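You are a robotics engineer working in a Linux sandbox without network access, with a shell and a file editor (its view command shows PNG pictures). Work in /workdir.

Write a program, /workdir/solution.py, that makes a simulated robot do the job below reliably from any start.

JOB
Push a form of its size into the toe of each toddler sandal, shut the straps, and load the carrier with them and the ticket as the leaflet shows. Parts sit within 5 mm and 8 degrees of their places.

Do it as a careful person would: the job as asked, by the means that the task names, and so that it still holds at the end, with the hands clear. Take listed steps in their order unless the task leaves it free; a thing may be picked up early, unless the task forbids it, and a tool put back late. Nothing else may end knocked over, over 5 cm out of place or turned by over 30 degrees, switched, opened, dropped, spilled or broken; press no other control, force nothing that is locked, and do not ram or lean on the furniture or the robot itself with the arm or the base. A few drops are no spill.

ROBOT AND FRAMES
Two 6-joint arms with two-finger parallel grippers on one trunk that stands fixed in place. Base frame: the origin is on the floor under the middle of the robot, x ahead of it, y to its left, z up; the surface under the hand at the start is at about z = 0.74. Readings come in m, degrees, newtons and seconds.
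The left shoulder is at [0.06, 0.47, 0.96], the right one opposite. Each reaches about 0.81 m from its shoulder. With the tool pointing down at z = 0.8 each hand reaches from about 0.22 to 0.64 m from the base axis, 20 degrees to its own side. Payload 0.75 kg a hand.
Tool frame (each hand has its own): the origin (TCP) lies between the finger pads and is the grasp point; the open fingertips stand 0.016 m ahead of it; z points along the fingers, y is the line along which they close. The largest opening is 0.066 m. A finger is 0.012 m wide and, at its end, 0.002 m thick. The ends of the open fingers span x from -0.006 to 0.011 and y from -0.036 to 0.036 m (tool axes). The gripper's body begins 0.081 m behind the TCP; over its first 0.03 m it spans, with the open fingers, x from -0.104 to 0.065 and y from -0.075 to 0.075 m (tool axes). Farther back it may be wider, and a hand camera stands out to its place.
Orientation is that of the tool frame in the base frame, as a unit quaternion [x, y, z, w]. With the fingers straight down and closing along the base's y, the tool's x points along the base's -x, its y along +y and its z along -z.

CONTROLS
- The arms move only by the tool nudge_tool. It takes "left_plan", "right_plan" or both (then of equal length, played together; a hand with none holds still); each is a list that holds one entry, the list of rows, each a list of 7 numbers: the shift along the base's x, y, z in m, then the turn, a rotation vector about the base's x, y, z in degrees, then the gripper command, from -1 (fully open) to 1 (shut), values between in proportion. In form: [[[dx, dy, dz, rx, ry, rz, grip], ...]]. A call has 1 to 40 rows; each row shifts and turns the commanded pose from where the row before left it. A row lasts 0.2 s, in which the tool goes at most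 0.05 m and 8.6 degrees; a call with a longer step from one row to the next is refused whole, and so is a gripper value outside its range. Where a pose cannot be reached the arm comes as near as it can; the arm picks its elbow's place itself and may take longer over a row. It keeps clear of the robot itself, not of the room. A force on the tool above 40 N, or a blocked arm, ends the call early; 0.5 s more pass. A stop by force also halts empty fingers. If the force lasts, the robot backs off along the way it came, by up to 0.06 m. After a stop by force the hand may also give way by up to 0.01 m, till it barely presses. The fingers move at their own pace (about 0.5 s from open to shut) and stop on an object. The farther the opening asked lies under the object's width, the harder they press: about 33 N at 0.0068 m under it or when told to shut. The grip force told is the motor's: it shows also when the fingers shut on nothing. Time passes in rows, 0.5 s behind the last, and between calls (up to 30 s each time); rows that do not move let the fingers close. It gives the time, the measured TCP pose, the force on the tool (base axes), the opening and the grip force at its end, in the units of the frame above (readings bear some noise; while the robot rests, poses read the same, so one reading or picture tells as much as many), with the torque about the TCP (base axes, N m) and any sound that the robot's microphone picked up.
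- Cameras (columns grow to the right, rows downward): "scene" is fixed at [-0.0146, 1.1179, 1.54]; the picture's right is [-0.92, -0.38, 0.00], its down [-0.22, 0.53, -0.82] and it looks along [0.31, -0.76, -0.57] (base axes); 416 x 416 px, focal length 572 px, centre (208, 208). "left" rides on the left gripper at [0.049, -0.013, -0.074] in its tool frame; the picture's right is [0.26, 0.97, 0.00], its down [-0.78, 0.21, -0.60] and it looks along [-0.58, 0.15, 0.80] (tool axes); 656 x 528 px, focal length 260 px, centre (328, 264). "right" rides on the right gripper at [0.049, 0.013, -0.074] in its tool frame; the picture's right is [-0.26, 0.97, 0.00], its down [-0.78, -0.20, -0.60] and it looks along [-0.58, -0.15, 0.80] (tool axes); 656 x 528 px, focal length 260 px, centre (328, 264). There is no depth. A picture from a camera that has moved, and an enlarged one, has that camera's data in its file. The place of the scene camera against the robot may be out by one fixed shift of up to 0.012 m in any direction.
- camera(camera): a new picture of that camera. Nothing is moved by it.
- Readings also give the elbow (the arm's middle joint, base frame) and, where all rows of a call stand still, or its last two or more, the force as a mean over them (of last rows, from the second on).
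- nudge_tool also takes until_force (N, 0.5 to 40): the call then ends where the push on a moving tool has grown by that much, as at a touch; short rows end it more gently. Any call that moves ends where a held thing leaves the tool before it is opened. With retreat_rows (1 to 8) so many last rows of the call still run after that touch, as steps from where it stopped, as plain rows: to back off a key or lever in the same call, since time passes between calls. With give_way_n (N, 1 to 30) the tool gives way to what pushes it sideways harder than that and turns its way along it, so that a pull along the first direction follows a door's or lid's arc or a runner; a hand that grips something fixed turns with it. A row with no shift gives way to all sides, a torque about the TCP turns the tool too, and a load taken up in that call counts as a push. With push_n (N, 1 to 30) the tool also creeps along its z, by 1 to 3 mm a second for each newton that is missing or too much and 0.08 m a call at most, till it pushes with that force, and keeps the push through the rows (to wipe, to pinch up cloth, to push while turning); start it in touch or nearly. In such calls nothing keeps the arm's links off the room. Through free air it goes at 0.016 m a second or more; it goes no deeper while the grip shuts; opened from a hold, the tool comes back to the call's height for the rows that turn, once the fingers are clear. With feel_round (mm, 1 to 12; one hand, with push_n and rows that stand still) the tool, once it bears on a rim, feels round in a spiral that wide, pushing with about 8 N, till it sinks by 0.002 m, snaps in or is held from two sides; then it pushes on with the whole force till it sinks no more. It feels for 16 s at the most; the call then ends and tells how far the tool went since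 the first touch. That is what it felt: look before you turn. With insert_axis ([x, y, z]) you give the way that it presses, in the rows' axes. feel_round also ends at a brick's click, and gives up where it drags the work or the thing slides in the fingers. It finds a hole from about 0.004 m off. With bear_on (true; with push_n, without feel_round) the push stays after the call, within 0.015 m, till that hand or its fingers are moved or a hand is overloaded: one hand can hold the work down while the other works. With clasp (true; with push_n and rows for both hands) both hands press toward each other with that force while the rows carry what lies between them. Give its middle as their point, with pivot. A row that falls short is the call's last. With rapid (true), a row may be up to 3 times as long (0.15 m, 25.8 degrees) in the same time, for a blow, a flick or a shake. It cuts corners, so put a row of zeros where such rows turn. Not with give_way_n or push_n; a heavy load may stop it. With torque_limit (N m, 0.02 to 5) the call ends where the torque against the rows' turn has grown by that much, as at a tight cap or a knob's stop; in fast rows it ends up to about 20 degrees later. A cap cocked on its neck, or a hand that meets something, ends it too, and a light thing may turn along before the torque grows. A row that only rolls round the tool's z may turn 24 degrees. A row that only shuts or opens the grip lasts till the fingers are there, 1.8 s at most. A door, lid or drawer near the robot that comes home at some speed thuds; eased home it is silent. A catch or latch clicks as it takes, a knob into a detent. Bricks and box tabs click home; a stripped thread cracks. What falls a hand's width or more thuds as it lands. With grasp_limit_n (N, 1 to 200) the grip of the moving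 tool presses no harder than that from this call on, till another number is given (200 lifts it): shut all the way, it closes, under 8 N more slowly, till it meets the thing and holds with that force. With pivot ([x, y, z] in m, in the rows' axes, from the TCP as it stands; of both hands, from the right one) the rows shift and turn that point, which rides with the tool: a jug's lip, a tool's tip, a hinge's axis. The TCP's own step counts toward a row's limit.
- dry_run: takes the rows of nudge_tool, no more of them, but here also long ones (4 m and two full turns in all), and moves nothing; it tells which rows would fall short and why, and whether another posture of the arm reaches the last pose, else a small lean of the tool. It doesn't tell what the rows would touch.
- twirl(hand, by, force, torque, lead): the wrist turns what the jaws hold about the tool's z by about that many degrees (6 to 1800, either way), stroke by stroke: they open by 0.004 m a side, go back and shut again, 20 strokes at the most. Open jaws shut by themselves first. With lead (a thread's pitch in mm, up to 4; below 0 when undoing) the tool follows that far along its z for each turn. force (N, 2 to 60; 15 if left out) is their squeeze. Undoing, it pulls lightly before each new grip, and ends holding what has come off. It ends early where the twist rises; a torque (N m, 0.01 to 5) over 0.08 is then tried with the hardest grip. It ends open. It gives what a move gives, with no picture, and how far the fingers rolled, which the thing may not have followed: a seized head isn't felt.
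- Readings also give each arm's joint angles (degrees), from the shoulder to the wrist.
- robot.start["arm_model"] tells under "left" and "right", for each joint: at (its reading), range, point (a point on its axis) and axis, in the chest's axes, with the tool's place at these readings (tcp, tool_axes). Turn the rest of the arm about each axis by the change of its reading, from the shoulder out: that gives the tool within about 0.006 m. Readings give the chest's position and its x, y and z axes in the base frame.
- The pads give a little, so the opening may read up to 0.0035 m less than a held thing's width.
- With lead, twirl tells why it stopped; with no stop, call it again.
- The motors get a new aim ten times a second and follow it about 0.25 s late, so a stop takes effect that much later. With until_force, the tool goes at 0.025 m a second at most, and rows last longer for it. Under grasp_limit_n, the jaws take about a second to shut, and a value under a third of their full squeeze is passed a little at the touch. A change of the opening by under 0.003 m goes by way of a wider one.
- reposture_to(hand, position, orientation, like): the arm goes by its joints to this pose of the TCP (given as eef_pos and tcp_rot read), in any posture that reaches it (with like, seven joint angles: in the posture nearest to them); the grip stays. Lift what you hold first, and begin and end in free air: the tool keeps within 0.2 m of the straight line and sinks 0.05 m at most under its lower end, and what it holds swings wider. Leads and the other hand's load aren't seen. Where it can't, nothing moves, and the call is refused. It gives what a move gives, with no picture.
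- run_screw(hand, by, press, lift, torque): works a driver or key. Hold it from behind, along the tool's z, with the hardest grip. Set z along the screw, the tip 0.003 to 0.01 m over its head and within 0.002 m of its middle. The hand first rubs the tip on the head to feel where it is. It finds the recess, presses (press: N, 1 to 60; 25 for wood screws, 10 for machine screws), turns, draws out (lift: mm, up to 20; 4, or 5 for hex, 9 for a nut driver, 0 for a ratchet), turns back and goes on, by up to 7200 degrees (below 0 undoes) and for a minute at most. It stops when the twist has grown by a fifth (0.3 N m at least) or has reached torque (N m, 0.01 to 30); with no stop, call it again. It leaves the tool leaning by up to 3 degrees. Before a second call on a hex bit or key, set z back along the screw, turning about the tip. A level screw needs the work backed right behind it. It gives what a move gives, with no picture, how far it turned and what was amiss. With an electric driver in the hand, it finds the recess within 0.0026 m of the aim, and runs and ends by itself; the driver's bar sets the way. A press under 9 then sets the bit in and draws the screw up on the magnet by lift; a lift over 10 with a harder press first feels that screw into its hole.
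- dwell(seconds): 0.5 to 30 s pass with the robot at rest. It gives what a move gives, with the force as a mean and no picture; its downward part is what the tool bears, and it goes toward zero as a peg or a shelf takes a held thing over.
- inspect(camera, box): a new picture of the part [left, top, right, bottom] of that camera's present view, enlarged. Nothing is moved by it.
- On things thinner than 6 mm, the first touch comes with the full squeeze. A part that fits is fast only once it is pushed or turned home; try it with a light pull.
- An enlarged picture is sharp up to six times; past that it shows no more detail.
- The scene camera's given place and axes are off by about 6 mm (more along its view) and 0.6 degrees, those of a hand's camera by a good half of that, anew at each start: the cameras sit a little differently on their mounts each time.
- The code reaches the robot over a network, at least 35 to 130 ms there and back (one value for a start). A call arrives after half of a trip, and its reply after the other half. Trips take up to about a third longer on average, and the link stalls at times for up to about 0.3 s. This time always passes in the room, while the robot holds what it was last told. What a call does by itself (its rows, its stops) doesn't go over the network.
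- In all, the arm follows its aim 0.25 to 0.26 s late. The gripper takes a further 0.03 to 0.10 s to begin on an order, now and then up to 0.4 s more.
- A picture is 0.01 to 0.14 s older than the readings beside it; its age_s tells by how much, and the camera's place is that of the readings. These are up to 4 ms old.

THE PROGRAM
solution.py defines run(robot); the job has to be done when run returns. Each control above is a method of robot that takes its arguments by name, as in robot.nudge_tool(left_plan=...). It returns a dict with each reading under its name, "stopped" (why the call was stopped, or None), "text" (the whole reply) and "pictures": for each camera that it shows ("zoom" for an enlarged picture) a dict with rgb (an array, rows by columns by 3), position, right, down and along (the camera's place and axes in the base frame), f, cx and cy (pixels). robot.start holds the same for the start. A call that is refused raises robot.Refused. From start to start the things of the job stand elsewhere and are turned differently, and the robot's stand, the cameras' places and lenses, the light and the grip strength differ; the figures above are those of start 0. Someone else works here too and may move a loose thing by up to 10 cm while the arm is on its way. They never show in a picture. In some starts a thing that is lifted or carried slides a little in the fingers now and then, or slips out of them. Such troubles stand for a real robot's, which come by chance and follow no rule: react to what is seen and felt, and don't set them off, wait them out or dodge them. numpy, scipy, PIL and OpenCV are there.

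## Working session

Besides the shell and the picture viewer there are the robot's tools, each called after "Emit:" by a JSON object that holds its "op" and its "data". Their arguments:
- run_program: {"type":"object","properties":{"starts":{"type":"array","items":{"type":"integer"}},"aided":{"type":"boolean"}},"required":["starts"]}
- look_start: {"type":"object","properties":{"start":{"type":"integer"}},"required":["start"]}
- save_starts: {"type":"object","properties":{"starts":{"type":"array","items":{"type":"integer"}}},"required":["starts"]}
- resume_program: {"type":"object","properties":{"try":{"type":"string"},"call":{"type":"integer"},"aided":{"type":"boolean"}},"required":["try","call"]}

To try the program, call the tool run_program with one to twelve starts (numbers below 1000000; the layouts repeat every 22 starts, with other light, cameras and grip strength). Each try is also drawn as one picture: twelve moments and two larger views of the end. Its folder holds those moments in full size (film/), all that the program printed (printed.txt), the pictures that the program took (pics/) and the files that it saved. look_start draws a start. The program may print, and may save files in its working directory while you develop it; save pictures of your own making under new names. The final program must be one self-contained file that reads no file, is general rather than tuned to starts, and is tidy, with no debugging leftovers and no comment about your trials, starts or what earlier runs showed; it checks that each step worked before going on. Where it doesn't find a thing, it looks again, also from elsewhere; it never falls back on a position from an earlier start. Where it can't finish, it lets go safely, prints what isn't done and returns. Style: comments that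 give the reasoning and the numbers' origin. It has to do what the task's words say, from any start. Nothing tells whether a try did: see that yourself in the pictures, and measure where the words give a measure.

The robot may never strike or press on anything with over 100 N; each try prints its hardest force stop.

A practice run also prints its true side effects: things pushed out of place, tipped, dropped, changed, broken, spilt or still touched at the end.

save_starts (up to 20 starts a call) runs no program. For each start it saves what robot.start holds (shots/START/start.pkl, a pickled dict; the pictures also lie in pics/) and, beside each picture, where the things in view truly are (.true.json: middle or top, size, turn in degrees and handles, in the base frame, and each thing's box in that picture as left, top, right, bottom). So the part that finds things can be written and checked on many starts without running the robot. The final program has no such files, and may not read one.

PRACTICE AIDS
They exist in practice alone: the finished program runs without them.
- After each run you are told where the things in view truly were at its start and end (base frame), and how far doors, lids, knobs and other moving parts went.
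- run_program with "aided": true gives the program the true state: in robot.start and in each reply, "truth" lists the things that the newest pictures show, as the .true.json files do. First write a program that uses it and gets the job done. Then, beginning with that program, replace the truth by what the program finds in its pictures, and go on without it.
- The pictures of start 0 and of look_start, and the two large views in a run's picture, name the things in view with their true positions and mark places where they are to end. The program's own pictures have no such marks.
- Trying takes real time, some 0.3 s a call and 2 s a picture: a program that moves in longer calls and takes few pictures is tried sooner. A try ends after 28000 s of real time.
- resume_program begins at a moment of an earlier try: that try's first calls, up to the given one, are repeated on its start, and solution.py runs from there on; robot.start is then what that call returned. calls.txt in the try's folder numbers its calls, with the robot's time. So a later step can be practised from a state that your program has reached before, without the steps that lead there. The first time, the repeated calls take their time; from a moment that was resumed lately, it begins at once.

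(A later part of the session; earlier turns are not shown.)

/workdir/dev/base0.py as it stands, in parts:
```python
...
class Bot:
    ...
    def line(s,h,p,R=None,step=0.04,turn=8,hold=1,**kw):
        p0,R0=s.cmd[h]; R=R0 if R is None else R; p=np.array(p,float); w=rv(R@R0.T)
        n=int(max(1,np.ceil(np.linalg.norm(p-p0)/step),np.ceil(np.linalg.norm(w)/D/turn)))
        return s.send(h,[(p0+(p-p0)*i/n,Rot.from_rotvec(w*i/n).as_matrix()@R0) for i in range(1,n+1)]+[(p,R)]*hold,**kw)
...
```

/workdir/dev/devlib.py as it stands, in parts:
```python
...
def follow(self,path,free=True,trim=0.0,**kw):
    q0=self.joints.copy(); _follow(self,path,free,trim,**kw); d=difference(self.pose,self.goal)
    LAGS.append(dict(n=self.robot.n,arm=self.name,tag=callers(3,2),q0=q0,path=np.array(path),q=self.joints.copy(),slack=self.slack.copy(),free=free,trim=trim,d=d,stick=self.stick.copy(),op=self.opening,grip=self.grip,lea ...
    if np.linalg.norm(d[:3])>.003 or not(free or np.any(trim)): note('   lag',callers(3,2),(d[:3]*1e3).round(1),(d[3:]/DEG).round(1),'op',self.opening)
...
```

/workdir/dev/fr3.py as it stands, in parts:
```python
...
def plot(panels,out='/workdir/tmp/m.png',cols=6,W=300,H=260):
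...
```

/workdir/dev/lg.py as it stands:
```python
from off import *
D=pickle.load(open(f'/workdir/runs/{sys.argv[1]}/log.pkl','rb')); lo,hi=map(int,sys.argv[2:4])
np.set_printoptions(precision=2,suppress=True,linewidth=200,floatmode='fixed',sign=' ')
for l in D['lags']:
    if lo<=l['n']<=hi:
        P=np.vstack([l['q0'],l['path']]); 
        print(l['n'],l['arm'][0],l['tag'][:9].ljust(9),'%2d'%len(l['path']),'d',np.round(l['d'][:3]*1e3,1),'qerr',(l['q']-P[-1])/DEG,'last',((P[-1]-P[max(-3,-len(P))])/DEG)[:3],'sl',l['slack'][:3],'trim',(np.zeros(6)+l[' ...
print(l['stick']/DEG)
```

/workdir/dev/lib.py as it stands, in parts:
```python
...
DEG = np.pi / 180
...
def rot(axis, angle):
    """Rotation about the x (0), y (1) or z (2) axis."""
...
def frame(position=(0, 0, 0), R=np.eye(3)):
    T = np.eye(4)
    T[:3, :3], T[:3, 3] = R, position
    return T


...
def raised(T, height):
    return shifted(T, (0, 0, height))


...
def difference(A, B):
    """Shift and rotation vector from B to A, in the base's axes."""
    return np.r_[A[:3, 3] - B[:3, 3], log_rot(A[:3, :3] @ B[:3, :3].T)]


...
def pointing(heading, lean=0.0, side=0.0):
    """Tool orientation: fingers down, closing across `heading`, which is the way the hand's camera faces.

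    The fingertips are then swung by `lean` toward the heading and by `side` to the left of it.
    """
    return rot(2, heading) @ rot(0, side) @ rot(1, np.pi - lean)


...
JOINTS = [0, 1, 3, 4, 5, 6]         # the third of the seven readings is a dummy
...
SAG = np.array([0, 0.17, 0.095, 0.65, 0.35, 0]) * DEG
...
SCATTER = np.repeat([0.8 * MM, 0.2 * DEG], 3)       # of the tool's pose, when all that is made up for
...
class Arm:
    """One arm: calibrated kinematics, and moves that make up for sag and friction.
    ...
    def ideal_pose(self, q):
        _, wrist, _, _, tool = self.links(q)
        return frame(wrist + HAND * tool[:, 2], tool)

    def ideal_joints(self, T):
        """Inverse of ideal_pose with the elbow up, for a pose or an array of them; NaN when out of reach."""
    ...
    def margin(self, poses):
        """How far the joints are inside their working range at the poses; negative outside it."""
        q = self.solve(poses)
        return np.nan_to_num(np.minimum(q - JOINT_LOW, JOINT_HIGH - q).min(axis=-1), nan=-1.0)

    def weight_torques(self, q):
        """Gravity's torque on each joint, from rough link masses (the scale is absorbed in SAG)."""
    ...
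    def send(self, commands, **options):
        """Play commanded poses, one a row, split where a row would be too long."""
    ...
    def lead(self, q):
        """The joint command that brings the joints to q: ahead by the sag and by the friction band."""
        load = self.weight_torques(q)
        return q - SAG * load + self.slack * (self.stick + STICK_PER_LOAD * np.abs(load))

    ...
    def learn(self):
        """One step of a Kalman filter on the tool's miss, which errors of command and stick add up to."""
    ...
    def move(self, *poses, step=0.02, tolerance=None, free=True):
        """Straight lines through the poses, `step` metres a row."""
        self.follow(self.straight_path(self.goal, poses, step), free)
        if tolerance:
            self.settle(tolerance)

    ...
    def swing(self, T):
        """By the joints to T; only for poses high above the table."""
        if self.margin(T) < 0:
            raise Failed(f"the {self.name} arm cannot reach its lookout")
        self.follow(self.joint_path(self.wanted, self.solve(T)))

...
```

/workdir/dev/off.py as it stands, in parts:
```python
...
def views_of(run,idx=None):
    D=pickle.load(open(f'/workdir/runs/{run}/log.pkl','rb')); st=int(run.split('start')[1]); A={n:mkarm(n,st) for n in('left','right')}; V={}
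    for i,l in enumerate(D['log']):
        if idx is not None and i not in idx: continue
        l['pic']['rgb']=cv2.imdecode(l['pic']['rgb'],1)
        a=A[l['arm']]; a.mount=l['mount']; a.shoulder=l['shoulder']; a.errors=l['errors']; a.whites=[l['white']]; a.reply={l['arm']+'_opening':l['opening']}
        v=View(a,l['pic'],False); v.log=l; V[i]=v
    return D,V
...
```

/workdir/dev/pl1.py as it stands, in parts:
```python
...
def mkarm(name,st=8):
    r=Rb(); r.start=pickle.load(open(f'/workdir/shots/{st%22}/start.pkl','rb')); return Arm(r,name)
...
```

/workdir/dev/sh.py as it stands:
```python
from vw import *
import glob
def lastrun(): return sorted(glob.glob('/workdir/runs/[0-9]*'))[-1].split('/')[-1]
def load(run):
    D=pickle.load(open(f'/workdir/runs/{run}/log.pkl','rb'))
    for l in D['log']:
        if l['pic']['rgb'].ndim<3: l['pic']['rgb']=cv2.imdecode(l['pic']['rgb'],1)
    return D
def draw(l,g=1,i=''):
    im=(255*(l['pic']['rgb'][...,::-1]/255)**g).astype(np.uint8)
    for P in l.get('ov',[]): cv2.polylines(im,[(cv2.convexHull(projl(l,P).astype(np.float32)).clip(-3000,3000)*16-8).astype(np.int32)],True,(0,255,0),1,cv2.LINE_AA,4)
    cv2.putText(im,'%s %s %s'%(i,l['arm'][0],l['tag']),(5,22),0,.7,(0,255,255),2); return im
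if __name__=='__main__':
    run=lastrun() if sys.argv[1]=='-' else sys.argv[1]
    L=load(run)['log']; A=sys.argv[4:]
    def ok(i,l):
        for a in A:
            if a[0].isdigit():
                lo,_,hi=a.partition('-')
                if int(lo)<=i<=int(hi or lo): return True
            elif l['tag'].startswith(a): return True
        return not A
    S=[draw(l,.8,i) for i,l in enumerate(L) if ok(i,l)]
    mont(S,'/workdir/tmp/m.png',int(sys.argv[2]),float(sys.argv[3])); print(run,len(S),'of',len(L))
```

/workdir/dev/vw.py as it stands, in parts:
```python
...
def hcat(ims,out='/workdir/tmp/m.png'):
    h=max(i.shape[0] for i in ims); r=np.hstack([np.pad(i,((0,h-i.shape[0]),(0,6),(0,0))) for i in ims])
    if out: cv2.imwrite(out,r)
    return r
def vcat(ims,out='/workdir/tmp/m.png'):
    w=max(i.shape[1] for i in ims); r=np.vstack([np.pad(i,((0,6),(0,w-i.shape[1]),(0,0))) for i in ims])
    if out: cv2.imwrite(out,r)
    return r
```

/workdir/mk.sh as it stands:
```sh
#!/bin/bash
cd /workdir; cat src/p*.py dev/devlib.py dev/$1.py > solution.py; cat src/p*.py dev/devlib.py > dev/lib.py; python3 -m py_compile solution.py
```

View /workdir/tmp/m.png

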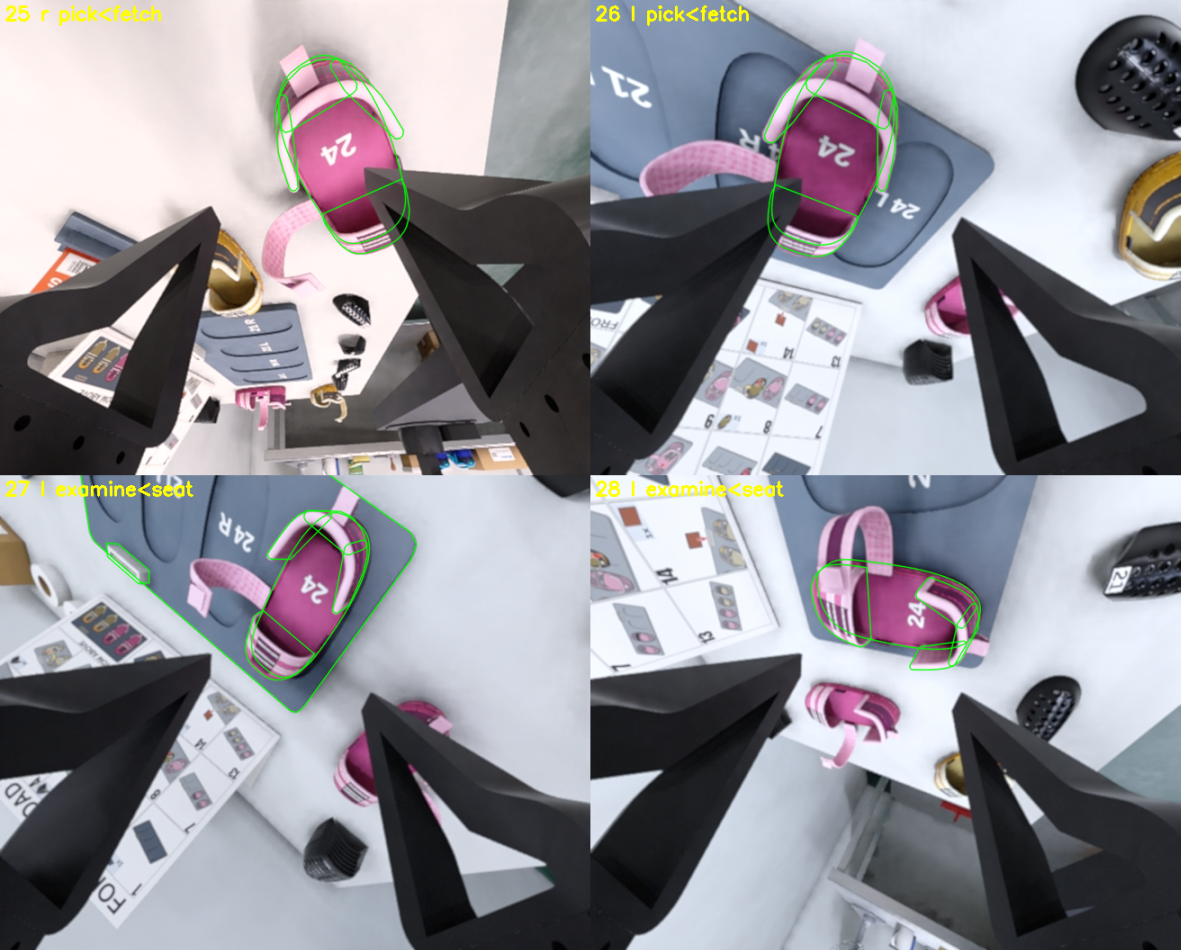

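```bash
cd /workdir/dev && export OMP_NUM_THREADS=1 && python3 lg.py 023_start6 74 136; python3 - <<'E'
import pickle
D=pickle.load(open('/workdir/runs/023_start6/log.pkl','rb'))
for t in D['log'][28]['truth']:
    if 'pink left' in t['name'] or 'carrier' in t['name']: print(t)
E
```

```text
75 r pick<fetc  6 d [ 0.70 -0.70  1.20] qerr [-0.08  0.05 -0.40 -0.08  0.54  0.32] last [-0.01  1.72  0.34] sl [ 0.86  1.00  1.00] trim [ 0.00  0.00  0.00]
76 r move<pick  1 d [ 0.30  0.70 -0.90] qerr [ 0.08  0.08  0.08  0.13 -0.26 -0.24] last [ 0.08 -0.05  0.40] sl [ 1.00 -0.14  1.00] trim [ 0.04 -0.03  0.23]
77 r move<pick  1 d [ 1.80 -1.00  1.60] qerr [-0.13  0.05 -0.50  0.11  0.44 -0.13] last [-0.08 -0.08 -0.08] sl [-1.00 -1.00 -0.92] trim [-0.03 -0.08  0.10]
78 r move<pick  1 d [-1.00  0.50 -0.10] qerr [ 0.11 -0.08  0.16 -0.19  0.01  0.42] last [ 0.13 -0.05  0.50] sl [ 1.00 -1.00  1.00] trim [ 0.07 -0.09  0.42]
79 r move<pick  1 d [ 0.70  0.60 -1.60] qerr [ 0.13  0.09  0.25  0.13 -0.75  0.00] last [-0.11  0.08 -0.16] sl [-1.00  0.98 -1.00] trim [-0.03 -0.01  0.18]
80 r move<pick  1 d [ 0.20  0.90  1.30] qerr [ 0.05 -0.03 -0.25  0.12  0.59 -0.26] last [-0.13 -0.09 -0.25] sl [-1.00 -1.00 -1.00] trim [-0.11 -0.07 -0.05]
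81 r move<pick  1 d [-1.20  0.30 -0.40] qerr [ 0.03 -0.06  0.21 -0.08 -0.05  0.12] last [-0.05  0.03  0.25] sl [-1.00 -0.20  1.00] trim [-0.11 -0.02  0.14]
82 r pick<fetc  3 d [-1.10 -0.30 -1.10] qerr [-0.19 -0.05  0.41  0.32 -0.50 -0.44] last [-0.00  1.10  0.13] sl [-1.00  1.00  1.00] trim [ 0.00  0.00  0.00]
83 r move<pick  1 d [-0.10 -0.30 -0.20] qerr [-0.10  0.09 -0.09  0.11  0.16 -0.04] last [ 0.19  0.05 -0.41] sl [ 1.00  1.00 -1.00] trim [ 0.11  0.03 -0.24]
85 r pick<fetc  5 d [-0.50  1.00 -0.20] qerr [ 0.10  0.01  0.06  0.05  0.09 -0.21] last [ 0.01 -1.56 -0.35] sl [ 1.00 -1.00 -1.00] trim [ 0.00  0.00  0.00]
87 r put_down< 62 d [-0.80  0.80 -1.50] qerr [ 0.14  0.27 -0.22 -0.10  0.11 -0.06] last [ 0.01  1.59  1.97] sl [ 1.00  1.00  1.00] trim [ 0.00  0.00  0.00]
88 r put_down<  3 d [-0.20 -1.10 -1.30] qerr [-0.05  0.33 -0.41  0.02  0.61 -0.01] last [ 0.00  0.91  0.60] sl [-0.88  1.00  1.00] trim [ 0.00  0.00  0.00]
89 r move<put_  1 d [-0.50 -0.20  0.00] qerr [ 0.07 -0.31  0.63 -0.18 -0.50  0.41] last [ 0.05 -0.33  0.41] sl [ 0.29 -1.00  1.00] trim [ 0.02 -0.18  0.23]
90 r put_down<  4 d [-0.70 -0.70  1.50] qerr [ 0.01 -0.30  0.28  0.03  0.12  0.05] last [ 0.00  0.57  0.23] sl [-0.90  1.00  1.00] trim [ 0.00  0.00  0.00]
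92 r let_go<pu 10 d [ 1.10  1.70  0.80] qerr [ 0.04  0.48 -1.04 -0.05  0.49  0.03] last [ 0.21 -0.99 -0.66] sl [ 1.00 -1.00 -1.00] trim [ 0.00  0.00  0.00]
94 r park<trav 60 d [-0.30  1.40  0.30] qerr [ 0.48  0.21 -0.21 -0.14  0.36  0.32] last [ 0.00 -0.00  0.00] sl [-1.00 -1.00  1.00] trim [ 0.00  0.00  0.00]
96 l pick<fetc 60 d [ 0.00 -0.80  0.70] qerr [ 0.08 -0.12  0.10 -0.10 -0.23  0.11] last [ 0.01  0.84  2.48] sl [ 1.00  1.00  1.00] trim [ 0.00  0.00  0.00]
99 l pick<fetc  6 d [-1.00  1.00  1.40] qerr [ 0.04 -0.45  0.61 -0.10 -0.10  0.03] last [ 0.00  0.96  0.70] sl [-0.92  1.00  1.00] trim [ 0.00  0.00  0.00]
100 l move<pick  1 d [-0.60  0.50  0.50] qerr [ 0.04 -0.30  0.49 -0.10 -0.24  0.35] last [-0.04  0.45 -0.61] sl [-1.00  1.00 -1.00] trim [-0.02  0.25 -0.35]
101 l pick<fetc  3 d [-1.10  1.70  0.50] qerr [-0.05 -0.64  1.16  0.09 -0.58  0.07] last [ 0.00  0.65  0.31] sl [-0.95  1.00  1.00] trim [ 0.00  0.00  0.00]
102 l move<pick  1 d [ 0.80  0.70  0.30] qerr [-0.07 -0.08  0.12 -0.11 -0.10 -0.04] last [ 0.05  0.64 -1.16] sl [ 0.38  1.00 -1.00] trim [ 0.03  0.36 -0.66]
103 l move<pick  1 d [-0.20 -0.60  0.10] qerr [ 0.09  0.04 -0.08 -0.12 -0.02  0.12] last [ 0.07  0.08 -0.12] sl [ 1.00  1.00 -1.00] trim [ 0.07  0.31 -0.55]
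105 l pick<fetc  5 d [ 0.60  1.70 -4.50] qerr [-0.18  0.34  0.21  0.08 -0.26 -0.28] last [-0.00 -0.85 -0.71] sl [-1.00 -1.00 -1.00] trim [ 0.00  0.00  0.00]
106 l put_down< 15 d [-0.60 -0.10 -1.70] qerr [ 0.04  0.14  0.08  0.03 -0.12 -0.06] last [ 0.00  0.00  0.00] sl [-1.00 -1.00  1.00] trim [ 0.00  0.00  0.00]
107 l put_down<  3 d [ 1.30  1.70 -1.20] qerr [-0.25  0.25 -0.25  0.11  0.27 -0.37] last [ 0.00  1.06  0.45] sl [-0.92  1.00  1.00] trim [ 0.00  0.00  0.00]
108 l move<put_  1 d [ 0.30 -0.10  1.00] qerr [ 0.05 -0.06 -0.07 -0.19  0.10  0.02] last [ 0.25 -0.25  0.25] sl [ 1.00 -1.00  1.00] trim [ 0.14 -0.13  0.14]
109 l move<put_  1 d [-0.60 -0.20  0.30] qerr [ 0.03 -0.11  0.15  0.11 -0.08  0.01] last [-0.05  0.06  0.07] sl [-0.24  0.51  1.00] trim [ 0.06 -0.05  0.15]
110 l put_down<  4 d [-0.30  0.90  2.60] qerr [-0.01 -0.33  0.10 -0.05  0.38  0.16] last [ 0.00  0.64  0.17] sl [-0.80  1.00  1.00] trim [ 0.00  0.00  0.00]
112 l let_go<pu  9 d [-0.00 -0.70  1.00] qerr [ 0.05 -0.23  0.24 -0.04 -0.35  0.11] last [ 0.26 -1.38 -0.61] sl [ 1.00 -1.00 -1.00] trim [ 0.00  0.00  0.00]
113 l open_up<e  3 d [ 0.70 -1.10  0.40] qerr [ 0.03  0.12 -0.28 -0.04 -0.04  0.12] last [-0.00 -0.76 -1.18] sl [-0.47 -1.00 -1.00] trim [ 0.00  0.00  0.00]
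115 l examine<s 27 d [ 0.60  0.20  1.10] qerr [ 0.02 -0.02 -0.26 -0.46  0.23  0.34] last [ 0.00  0.00  0.00] sl [-1.00 -1.00  1.00] trim [ 0.00  0.00  0.00]
117 l examine<s 39 d [ 0.30 -0.30  0.90] qerr [-0.04 -0.18  0.16  0.09 -0.25 -0.02] last [ 0.00  0.00  0.00] sl [ 1.00  1.00 -1.00] trim [ 0.00  0.00  0.00]
119 l pick<fetc 23 d [ 1.60 -0.80  1.90] qerr [-0.01  0.24 -0.82 -0.12  0.62  0.20] last [ 0.01  1.84  2.14] sl [-0.81  1.00  1.00] trim [ 0.00  0.00  0.00]
122 l pick<fetc  6 d [ 0.40  0.30 -0.20] qerr [-0.01 -0.12  0.33 -0.20 -0.47 -0.03] last [ 0.00  1.20  0.47] sl [-0.91  1.00  1.00] trim [ 0.00  0.00  0.00]
123 l pick<fetc  3 d [ 0.10  1.10 -0.90] qerr [-0.06  0.10 -0.01 -0.06  0.14 -0.04] last [ 0.00  0.78  0.20] sl [-0.61  1.00  1.00] trim [ 0.00  0.00  0.00]
124 l move<pick  1 d [-0.60 -0.20 -0.60] qerr [ 0.09  0.09 -0.04 -0.07  0.08  0.21] last [ 0.06 -0.10  0.01] sl [ 0.95 -1.00  1.00] trim [ 0.04 -0.06  0.01]
125 l move<pick  1 d [-0.50 -0.30 -0.20] qerr [ 0.09  0.07 -0.10 -0.07  0.15  0.20] last [-0.09 -0.09  0.04] sl [-1.00 -1.00  1.00] trim [-0.04 -0.10  0.03]
127 l pick<fetc  5 d [ 0.10  0.90 -2.10] qerr [-0.04  0.18  0.09 -0.13 -0.10  0.44] last [-0.00 -1.08 -0.48] sl [-1.00 -1.00 -1.00] trim [ 0.00  0.00  0.00]
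128 l put_down< 10 d [ 0.10 -1.10  0.30] qerr [-0.04  0.11 -0.29  0.34  0.11 -0.12] last [ 0.00  0.00  0.00] sl [ 1.00  1.00 -1.00] trim [ 0.00  0.00  0.00]
129 l put_down<  3 d [-1.10 -0.60 -0.90] qerr [ 0.19  0.28 -0.34 -0.17  0.46  0.29] last [ 0.00  1.06  0.44] sl [ 1.00  1.00  1.00] trim [ 0.00  0.00  0.00]
130 l move<put_  1 d [-1.50 -1.40 -0.50] qerr [ 0.13 -0.03  0.15  0.24 -0.22  0.21] last [-0.19 -0.28  0.34] sl [-1.00 -1.00  1.00] trim [-0.11 -0.16  0.20]
131 l move<put_  1 d [ 1.10 -0.30  2.10] qerr [-0.07 -0.11 -0.21  0.04  0.11 -0.29] last [-0.13  0.03 -0.15] sl [-1.00 -0.24 -1.00] trim [-0.17 -0.09  0.03]
132 l move<put_  1 d [-0.80  1.70 -1.90] qerr [-0.05 -0.12  0.62 -0.06 -0.41 -0.27] last [ 0.07  0.11  0.21] sl [ 0.83  1.00  1.00] trim [-0.07  0.02  0.17]
133 l move<put_  1 d [ 0.50 -0.30  1.60] qerr [-0.04  0.04 -0.42  0.14  0.48 -0.06] last [ 0.05  0.12 -0.62] sl [ 1.00  1.00 -1.00] trim [-0.01  0.09 -0.31]
134 l move<put_  1 d [-0.80  0.90 -2.30] qerr [-0.06  0.04  0.39  0.14 -0.34  0.03] last [ 0.04 -0.04  0.42] sl [ 1.00  0.04  1.00] trim [ 0.02  0.04  0.08]
135 l move<put_  1 d [-0.80 -1.20  2.40] qerr [ 0.25  0.04 -0.55 -0.26  0.80  0.22] last [ 0.06 -0.04 -0.39] sl [ 1.00 -0.93 -1.00] trim [ 0.06 -0.00 -0.22]
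136 l put_down<  4 d [-1.90  1.20  3.50] qerr [ 0.09 -0.86  0.97 -0.11 -0.24  0.05] last [ 0.00  0.64  0.17] sl [-0.93  1.00  1.00] trim [ 0.00  0.00  0.00]
[ 0.18  0.50  0.50  0.08  0.23  0.19]
{'name': 'sandal carrier', 'centre': [0.531, -0.095, 0.754], 'size': [0.42, 0.216, 0.029], 'yaw': -88.0, 'tilt': 0, 'foot_top_z': [0.74, 0.769]}
{'name': 'pink left toddler sandal', 'centre': [0.505, 0.061, 0.78], 'size': [0.076, 0.177, 0.059], 'yaw': -91.0, 'tilt': 4, 'foot_top_z': [0.747, 0.813]}
{'name': 'pink left toddler sandal strap', 'centre': [0.519, -0.003, 0.81], 'handles': [[0.519, 0.008, 0.848]], 'moves': 'turns', 'axis': [1.0, -0.01, 0.01], 'pivot': [0.511, 0.025, 0.774], 'now': 98.1, 'shut_open': [0.0, 125.0]}
```

```bash
cd /workdir/dev && export OMP_NUM_THREADS=1 && cat > fr6.py <<'E'
from off import *
import matplotlib; matplotlib.use('Agg'); import matplotlib.pyplot as plt
runs=sys.argv[1:]
fig,ax=plt.subplots(len(runs),6,figsize=(18,3.2*len(runs)),squeeze=False)
for r,run in enumerate(runs):
    D=pickle.load(open(f'/workdir/runs/{run}/log.pkl','rb')); st=int(run.split('start')[1]); A={n:mkarm(n,st) for n in('left','right')}
    for l in D['lags']:
        if not(l['free'] or np.any(l['trim'])): continue
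        a=A[l['arm']]; q=l['q']; res=(l['lead']+SAG*a.weight_torques(q)-q)/DEG
        P=np.vstack([l['q0'],l['path']]); one=len(l['path'])==1
        dq=((q-l['q0']) if one else (P[-1]-P[max(-4,-len(P))]))/DEG
        for j in range(6): ax[r,j].plot(np.clip(dq[j],-2,2),res[j],'.' if one else 'x',c=('r' if one else 'b') if l['arm']=='left' else ('m' if one else 'c'),ms=5)
    for j in range(6): ax[r,j].grid(); ax[r,j].set_ylim(-1.6,1.6)
plt.tight_layout(); plt.savefig('/workdir/tmp/m.png',dpi=80)
E
python3 -c "import matplotlib" && python3 fr6.py 023_start6 023_start8
```

```text
Traceback (most recent call last):
  File "<string>", line 1, in <module>
    import matplotlib
ModuleNotFoundError: No module named 'matplotlib'
```

```bash
cd /workdir/dev && export OMP_NUM_THREADS=1 && cat > plot.py <<'E'
import numpy as np,cv2
def scat(sets,xr,yr,size=300,title='',grid=(1,.5)):
    im=np.full((size,size,3),255,np.uint8); X=lambda x:int((np.clip(x,*xr)-xr[0])/(xr[1]-xr[0])*(size-1)); Y=lambda y:int((yr[1]-np.clip(y,*yr))/(yr[1]-yr[0])*(size-1))
    for g in np.arange(np.ceil(xr[0]/grid[0])*grid[0],xr[1],grid[0]): cv2.line(im,(X(g),0),(X(g),size),(0,0,0) if abs(g)<1e-9 else (215,)*3,1)
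    for g in np.arange(np.ceil(yr[0]/grid[1])*grid[1],yr[1],grid[1]): cv2.line(im,(0,Y(g)),(size,Y(g)),(0,0,0) if abs(g)<1e-9 else (215,)*3,1)
    for pts,c in sets:
        for x,y in pts:
            if np.isfinite(x+y): cv2.circle(im,(X(x),Y(y)),2,c,-1)
    cv2.putText(im,title,(4,14),0,.45,(0,0,0),1); return im
E
cat > fr6.py <<'E'
from off import *
from plot import scat
runs=sys.argv[1:]; rows=[]
for r,run in enumerate(runs):
    D=pickle.load(open(f'/workdir/runs/{run}/log.pkl','rb')); st=int(run.split('start')[1]); A={n:mkarm(n,st) for n in('left','right')}; S={}
    for l in D['lags']:
        if not(l['free'] or np.any(l['trim'])): continue
        a=A[l['arm']]; q=l['q']; res=(l['lead']+SAG*a.weight_torques(q)-q)/DEG
        P=np.vstack([l['q0'],l['path']]); one=len(l['path'])==1
        dq=((q-l['q0']) if one else (P[-1]-P[max(-4,-len(P))]))/DEG
        S.setdefault((one,l['arm']),[]).append((dq,res))
    C={(1,'left'):(0,0,255),(1,'right'):(255,0,255),(0,'left'):(255,0,0),(0,'right'):(200,160,0)}
    rows.append(hcat([scat([([(a[j],b[j]) for a,b in v],C[k]) for k,v in S.items()],(-2,2),(-1.6,1.6),250,'j%d'%j) for j in range(6)],None))
vcat(rows)
E
python3 fr6.py 023_start6 023_start8 022_start8
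```

```text
Traceback (most recent call last):
  File "/workdir/dev/fr6.py", line 6, in <module>
    for l in D['lags']:
             ~^^^^^^^^
KeyError: 'lags'
```

View /workdir/tmp/m.png

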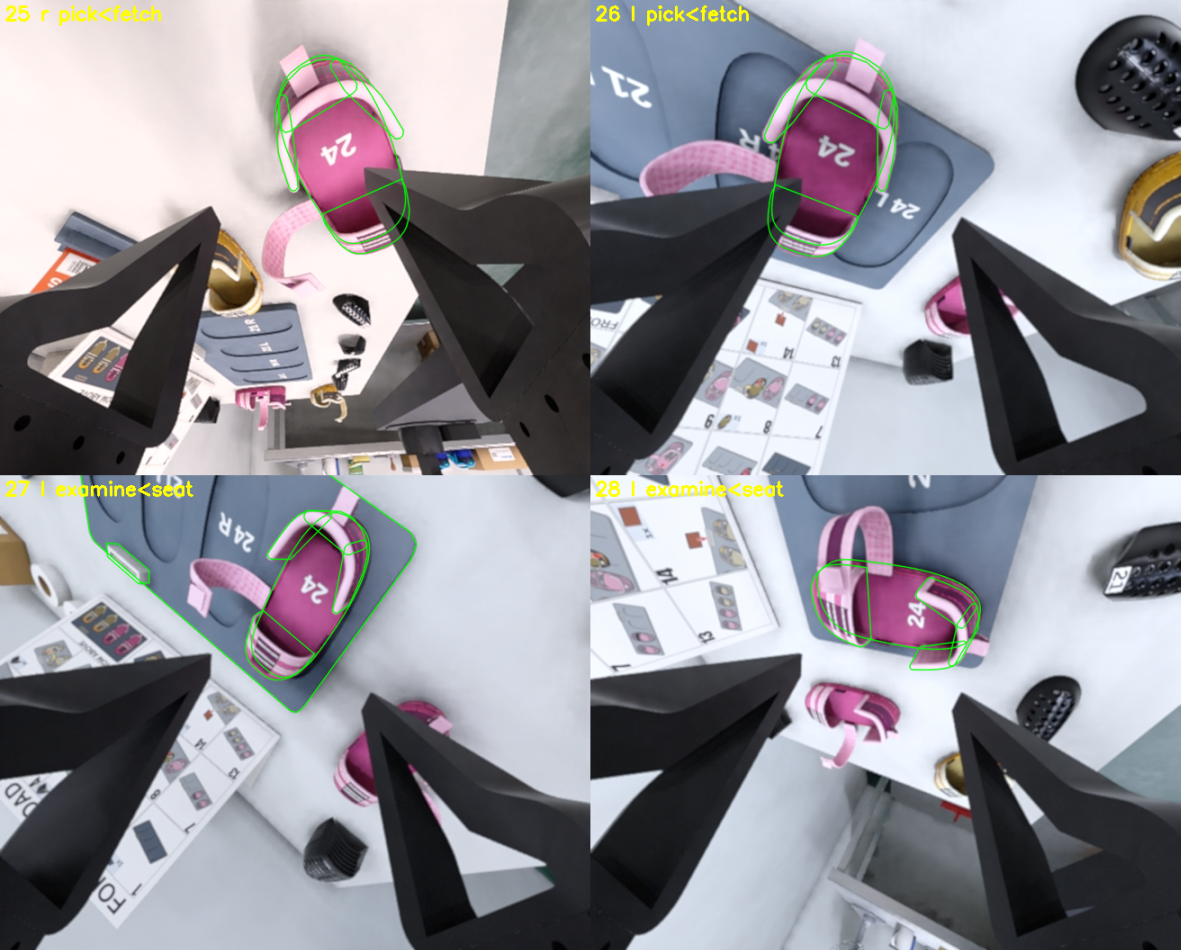

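```bash
cd /workdir/dev && export OMP_NUM_THREADS=1 && python3 fr6.py 023_start6 023_start8
```

```text
(no output)
```

View /workdir/tmp/m.png

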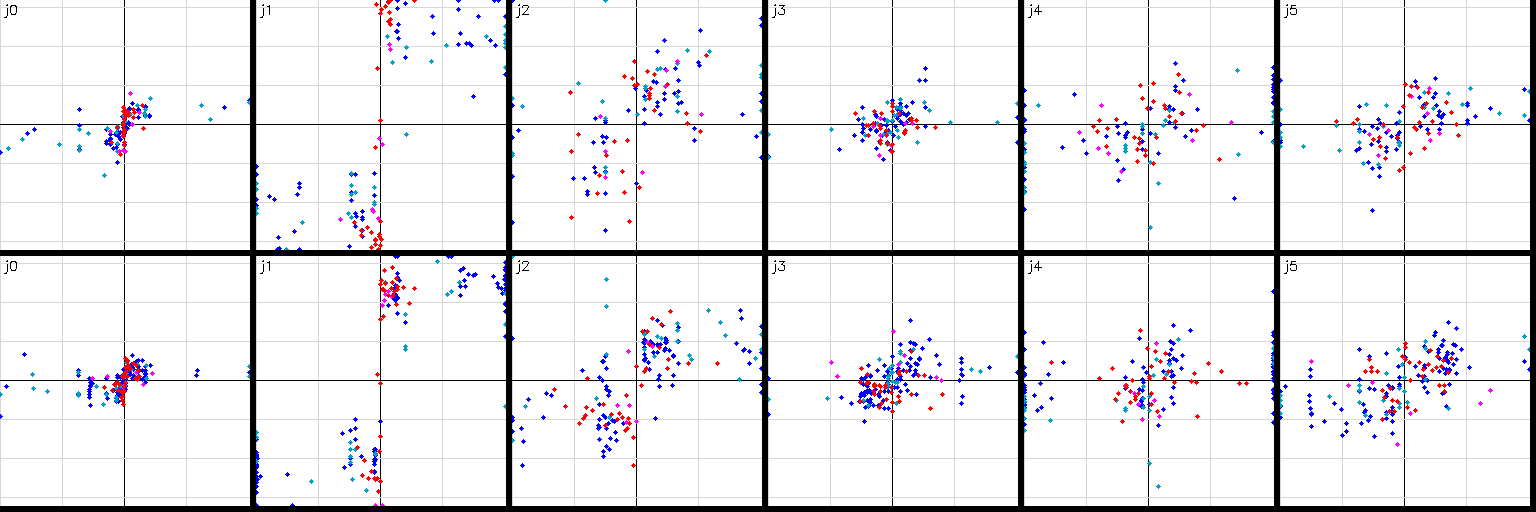

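```bash
cd /workdir && cat > dev/e13.py <<'E'
def run(robot):
    a=Arm(robot,'left'); T=frame((.45,.15,.90),pointing(.3,10*DEG)); a.swing(T); a.move(raised(T,.012)); a.move(T,step=.005)
    q0=a.joints.copy(); p0=a.pose
    def show(t):
        r=a.reply; coarse=np.array(r['left_joint angles'])[JOINTS]*DEG
        print(t,(difference(a.pose,p0)*np.repeat([1e3,1/DEG],3)).round(2),'q',((a.joints-q0)/DEG).round(2),'coarse',((coarse-q0)/DEG).round(2))
    C=a.command.copy()
    for k in range(3): a.send([C,C]); show('still')
    for k in range(5):
        a.send([raised(C,.008),raised(C,.016),raised(C,.024),raised(C,.024),raised(C,.024)]); a.send([raised(C,z) for z in(.016,.008,.004,0,0)]); show('again')
    for k in range(8):
        a.send([raised(C,-.0004*(k+1))]*2); show('down%.1f'%(.4*k+.4))
    for k in range(3):
        a.send([raised(C,.008),raised(C,.016),raised(C,.024),raised(C,.024),raised(C,.024)]); a.send([raised(C,z) for z in np.r_[np.arange(.02,0,-.001),0,0]]); show('slow')
    for k in range(10):
        a.send([C@frame(R=rot(2,.1*DEG*(k+1)))]*2); show('roll%.1f'%(.1*k+.1))
E
./mk.sh e13
```

```text
(no output)
```

Emit:
{"op": "run_program", "data": {"starts": [6]}}

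```text
start 6: the program ran to its end; ended at 63 s after 40 calls; force stops 0; side effects: none; picture: runs/024_start6/film.png
truly, at the start (base frame, m): sandal carrier middle [0.531, -0.095, 0.754], turned -88.0 degrees; pink left toddler sandal middle [0.321, -0.478, 0.77], turned 19.0 degrees; large toe form middle [0.337, 0.14, 0.757], turned 180.0 degrees; pink right toddler sandal middle [0.577, 0.229, 0.77], turned -84.0 degrees; large toe form middle [0.327, -0.126, 0.757], turned 30.0 degrees; yellow left toddler sandal middle [0.509, -0.411, 0.767], turned 8.0 degrees; small toe form middle [0.327, 0.007, 0.756], turned 102.0 degrees; yellow right toddler sandal middle [0.376, 0.281, 0.767], turned -28.0 degrees; lot ticket middle [0.616, -0.46, 0.785], turned -54.0 degrees; yellow left toddler sandal strap middle [0.563, -0.389, 0.791], turned to 95.1 degrees (shut 0.0, open 125.0); pink left toddler sandal strap middle [0.376, -0.442, 0.797], turned to 95.1 degrees (shut 0.0, open 125.0); ticket stand middle [0.616, -0.46, 0.752], turned -54.0 degrees; yellow right toddler sandal strap middle [0.333, 0.32, 0.79], turned to 95.1 degrees (shut 0.0, open 125.0); pink right toddler sandal strap middle [0.585, 0.294, 0.796], turned to 95.1 degrees (shut 0.0, open 125.0); roll of size stickers middle [0.83, -0.455, 0.753], turned -90.0 degrees; roll of size stickers middle [0.845, -0.36, 0.753], turned -90.0 degrees
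truly, at the end (base frame, m): sandal carrier middle [0.531, -0.095, 0.754], turned -88.0 degrees; pink left toddler sandal middle [0.321, -0.478, 0.77], turned 19.0 degrees; large toe form middle [0.337, 0.14, 0.757], turned 180.0 degrees; pink right toddler sandal middle [0.577, 0.229, 0.77], turned -84.0 degrees; large toe form middle [0.327, -0.126, 0.757], turned 30.0 degrees; yellow left toddler sandal middle [0.509, -0.411, 0.767], turned 8.0 degrees; small toe form middle [0.327, 0.007, 0.756], turned 102.0 degrees; yellow right toddler sandal middle [0.376, 0.281, 0.767], turned -28.0 degrees; lot ticket middle [0.616, -0.46, 0.785], turned -54.0 degrees; yellow left toddler sandal strap middle [0.563, -0.389, 0.791], turned to 95.1 degrees (shut 0.0, open 125.0); pink right toddler sandal strap middle [0.585, 0.294, 0.796], turned to 95.1 degrees (shut 0.0, open 125.0); pink left toddler sandal strap middle [0.376, -0.442, 0.797], turned to 95.1 degrees (shut 0.0, open 125.0); yellow right toddler sandal strap middle [0.333, 0.32, 0.79], turned to 95.1 degrees (shut 0.0, open 125.0); ticket stand middle [0.616, -0.46, 0.752], turned -54.0 degrees; wide shoe form middle [0.81, 0.321, 0.793], turned -84.0 degrees; wide shoe form middle [0.81, 0.321, 0.787], turned -84.0 degrees
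truly, parts that move: yellow left toddler sandal strap turns from 0 (shut) to 125 (open) degrees: 95.1 at the start, 95.1 to 95.1 on the way, 95.1 at the end; pink left toddler sandal strap turns from 0 (shut) to 125 (open) degrees: 95.1 at the start, 95.1 to 95.1 on the way, 95.1 at the end; yellow right toddler sandal strap turns from 0 (shut) to 125 (open) degrees: 95.1 at the start, 95.1 to 95.1 on the way, 95.1 at the end; pink right toddler sandal strap turns from 0 (shut) to 125 (open) degrees: 95.1 at the start, 95.1 to 95.1 on the way, 95.1 at the end
  0.    0.04 -0.3 ]
down1.2 [ 2.5   2.   -1.3   0.1   0.08  0.2 ] q [-0.36  0.28 -0.22 -0.    0.05 -0.17] coarse [-0.4   0.28 -0.22  0.    0.04 -0.2 ]
down1.6 [ 1.6   2.7  -3.2   0.16  0.17  0.17] q [-0.35  0.25  0.21 -0.01 -0.25 -0.14] coarse [-0.4   0.28  0.08  0.   -0.16 -0.2 ]
down2.0 [ 1.5   2.7  -3.5   0.23  0.24  0.17] q [-0.35  0.32  0.15 -0.   -0.15 -0.15] coarse [-0.4   0.38  0.08  0.   -0.16 -0.2 ]
down2.4 [ 1.8   2.9  -3.9   0.23  0.24  0.16] q [-0.39  0.36  0.15  0.01 -0.21 -0.2 ] coarse [-0.4   0.38  0.18  0.   -0.26 -0.2 ]
down2.8 [ 1.6   2.8  -5.3   0.2   0.25  0.23] q [-0.37  0.43  0.31  0.   -0.44 -0.08] coarse [-0.4   0.38  0.38  0.   -0.46 -0.1 ]
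down3.2 [ 1.7   2.8  -5.6   0.13  0.18  0.21] q [-0.38  0.4   0.43 -0.   -0.63 -0.08] coarse [-0.4   0.38  0.38  0.   -0.56 -0.1 ]
slow [ 2.3   2.1  -1.6   0.19  0.16  0.02] q [-0.35  0.31 -0.22  0.    0.1  -0.36] coarse [-0.3   0.38 -0.32  0.    0.14 -0.3 ]
slow [ 1.5   2.6  -2.9   0.29  0.3   0.2 ] q [-0.34  0.35 -0.03  0.01  0.08 -0.15] coarse [-0.3   0.38 -0.02  0.    0.04 -0.1 ]
slow [ 1.8   2.2  -2.7   0.16  0.16  0.09] q [-0.33  0.3   0.02  0.   -0.12 -0.22] coarse [-0.3   0.38 -0.12  0.   -0.06 -0.2 ]
roll0.1 [ 1.7   2.3  -3.    0.23  0.24  0.09] q [-0.33  0.36 -0.02  0.01 -0.04 -0.24] coarse [-0.3   0.38 -0.02  0.   -0.06 -0.2 ]
roll0.2 [ 1.7   2.3  -3.2   0.23  0.24  0.09] q [-0.33  0.37 -0.    0.   -0.07 -0.23] coarse [-0.3   0.38 -0.02  0.   -0.06 -0.2 ]
roll0.3 [ 2.    2.   -3.8   0.23  0.1   0.04] q [-0.29  0.42  0.04 -0.11 -0.26 -0.18] coarse [-0.3   0.38 -0.02 -0.1  -0.16 -0.2 ]
roll0.4 [ 1.6   2.3  -4.9   0.31  0.19 -0.1 ] q [-0.29  0.46  0.19 -0.09 -0.35 -0.32] coarse [-0.3   0.48  0.28 -0.1  -0.46 -0.3 ]
roll0.5 [ 1.5   2.5  -5.2   0.31  0.19 -0.1 ] q [-0.3   0.44  0.28 -0.09 -0.43 -0.32] coarse [-0.3   0.48  0.28 -0.1  -0.46 -0.3 ]
roll0.6 [ 1.5   2.6  -5.6   0.31  0.19 -0.1 ] q [-0.31  0.45  0.34 -0.1  -0.5  -0.31] coarse [-0.3   0.48  0.28 -0.1  -0.46 -0.3 ]
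roll0.7 [ 0.8   3.4  -5.5   0.51  0.35 -0.47] q [-0.32  0.38  0.45 -0.1  -0.33 -0.72] coarse [-0.3   0.48  0.28 -0.1  -0.26 -0.7 ]
roll0.8 [ 0.9   3.3  -5.5   0.58  0.42 -0.45] q [-0.32  0.47  0.28 -0.1  -0.16 -0.72] coarse [-0.3   0.48  0.28 -0.1  -0.16 -0.7 ]
roll0.9 [ 1.    3.3  -5.5   0.58  0.42 -0.45] q [-0.32  0.48  0.26 -0.09 -0.15 -0.73] coarse [-0.3   0.48  0.28 -0.1  -0.16 -0.7 ]
roll1.0 [ 1.1   3.4  -5.5   0.7   0.38 -0.78] q [-0.3   0.48  0.27 -0.2  -0.15 -1.01] coarse [-0.3   0.48  0.28 -0.2  -0.16 -1.  ]
```

```bash
cd /workdir && head -14 runs/024_start6/printed.txt; sed -n 1,12p runs/024_start6/calls.txt | cut -c1-250
```

```text
still [-0.1  0.2 -0.3 -0.  -0.   0. ] q [-0.01 -0.02  0.1  -0.   -0.08  0.  ] coarse [ 0.   -0.02 -0.02  0.    0.04 -0.  ]
still [-0.3   0.5  -0.5   0.07  0.07  0.  ] q [-0.02 -0.01  0.11  0.   -0.01 -0.02] coarse [ 0.   -0.02  0.08  0.    0.04 -0.  ]
still [-0.3   0.7  -0.8   0.14  0.15 -0.  ] q [-0.04  0.05  0.07  0.01  0.08 -0.05] coarse [ 0.    0.08  0.08  0.    0.04 -0.  ]
again [ 1.7   1.4  -0.5   0.05  0.02 -0.1 ] q [-0.25  0.11 -0.09  0.   -0.03 -0.35] coarse [-0.2   0.18 -0.22  0.    0.04 -0.3 ]
again [ 1.9   1.6  -0.4   0.07  0.02 -0.09] q [-0.28  0.12 -0.12 -0.    0.   -0.38] coarse [-0.3   0.18 -0.22  0.    0.04 -0.4 ]
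again [ 1.5   2.2  -0.8   0.27  0.23 -0.06] q [-0.3   0.2  -0.2   0.01  0.3  -0.41] coarse [-0.3   0.18 -0.12  0.    0.24 -0.4 ]
again [ 1.5   2.5  -1.4   0.1   0.09  0.09] q [-0.33  0.07  0.16  0.   -0.13 -0.23] coarse [-0.3   0.18 -0.02  0.   -0.06 -0.2 ]
again [ 3.    1.7  -0.1   0.07  0.02  0.02] q [-0.37  0.25 -0.41  0.    0.16 -0.38] coarse [-0.4   0.28 -0.42  0.    0.14 -0.4 ]
down0.4 [ 2.6   2.   -0.7   0.14  0.09  0.02] q [-0.36  0.26 -0.3   0.    0.15 -0.37] coarse [-0.4   0.28 -0.32  0.    0.14 -0.4 ]
down0.8 [ 2.5   2.2  -1.1   0.05  0.02  0.1 ] q [-0.38  0.18 -0.08 -0.01 -0.09 -0.26] coarse [-0.4   0.28 -0.32  0.    0.04 -0.3 ]
down1.2 [ 2.5   2.   -1.3   0.1   0.08  0.2 ] q [-0.36  0.28 -0.22 -0.    0.05 -0.17] coarse [-0.4   0.28 -0.22  0.    0.04 -0.2 ]
down1.6 [ 1.6   2.7  -3.2   0.16  0.17  0.17] q [-0.35  0.25  0.21 -0.01 -0.25 -0.14] coarse [-0.4   0.28  0.08  0.   -0.16 -0.2 ]
down2.0 [ 1.5   2.7  -3.5   0.23  0.24  0.17] q [-0.35  0.32  0.15 -0.   -0.15 -0.15] coarse [-0.4   0.38  0.08  0.   -0.16 -0.2 ]
down2.4 [ 1.8   2.9  -3.9   0.23  0.24  0.16] q [-0.39  0.36  0.15  0.01 -0.21 -0.2 ] coarse [-0.4   0.38  0.18  0.   -0.26 -0.2 ]
1 3.0 s nudge_tool
2 4.0 s nudge_tool
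3 5.4 s nudge_tool
4 6.4 s nudge_tool
5 7.4 s nudge_tool
6 8.4 s nudge_tool
7 10.0 s nudge_tool
8 11.6 s nudge_tool
9 13.3 s nudge_tool
10 14.9 s nudge_tool
11 16.5 s nudge_tool
12 18.1 s nudge_tool
```

```bash
cd /workdir && cat > dev/e13.py <<'E'
def run(robot):
    a=Arm(robot,'left'); rng=np.random.default_rng(1)
    Ts=[frame((rng.uniform(.33,.55),rng.uniform(.0,.3),.90),pointing(rng.uniform(-1.5,1.5),rng.uniform(0,20)*DEG)) for _ in range(40)]
    Ts=[T for T in Ts if a.margin([T,raised(T,.06)]).min()>3*DEG][:8]
    a.swing(raised(Ts[0],.05)); a.swing(raised(Ts[1],.05))
    for name,proc,trim,k in [('old',.2,.7,1),('kal',.5,0,1),('kal.7',.5,0,.75),('dead',.5,0,-1)]:
        E=[]
        for T in Ts:
            a.doubt[:6,:6]+=np.diag((proc*SCATTER)**2); a.swing(raised(T,.05)); a.doubt[:6,:6]+=np.diag((proc*SCATTER)**2); a.move(raised(T,.012),step=.012); e=[difference(a.pose,a.goal)[:3]]
            for _ in range(3):
                if trim: a.follow([a.wanted],free=False,trim=.7*np.nan_to_num(a.ideal_joints(a.command)-a.lead(a.joints)))
                else:
                    a.doubt[:6,:6]+=np.diag((proc*SCATTER)**2)
                    if k==1: a.follow([a.wanted])
                    elif k>0:
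                        a.slack=np.clip(a.slack+(a.wanted-a.joints)/(.04*DEG),-k,k); a.send([a.ideal_pose(a.lead(a.wanted))]*2); a.learn()
                    else:
                        a.slack=np.clip(a.slack+(a.wanted-a.joints)/(np.array([.08,.08,.2,.2,.3,.3])*DEG),-1,1); a.send([a.ideal_pose(a.lead(a.wanted))]*2); a.learn()
                e.append(difference(a.pose,a.goal)[:3])
            a.doubt[:6,:6]+=np.diag((proc*SCATTER)**2); a.move(T,step=.004); e.append(difference(a.pose,a.goal)[:3]); E.append(e)
        E=np.array(E)*1e3; print(name,'xy',np.sqrt((E[...,:2]**2).sum(-1).mean(0)).round(2),'z',np.sqrt((E[...,2]**2).mean(0)).round(2),'zmean',E[...,2].mean(0).round(1),(a.stick/DEG).round(2))
E
./mk.sh e13
```

```text
(no output)
```

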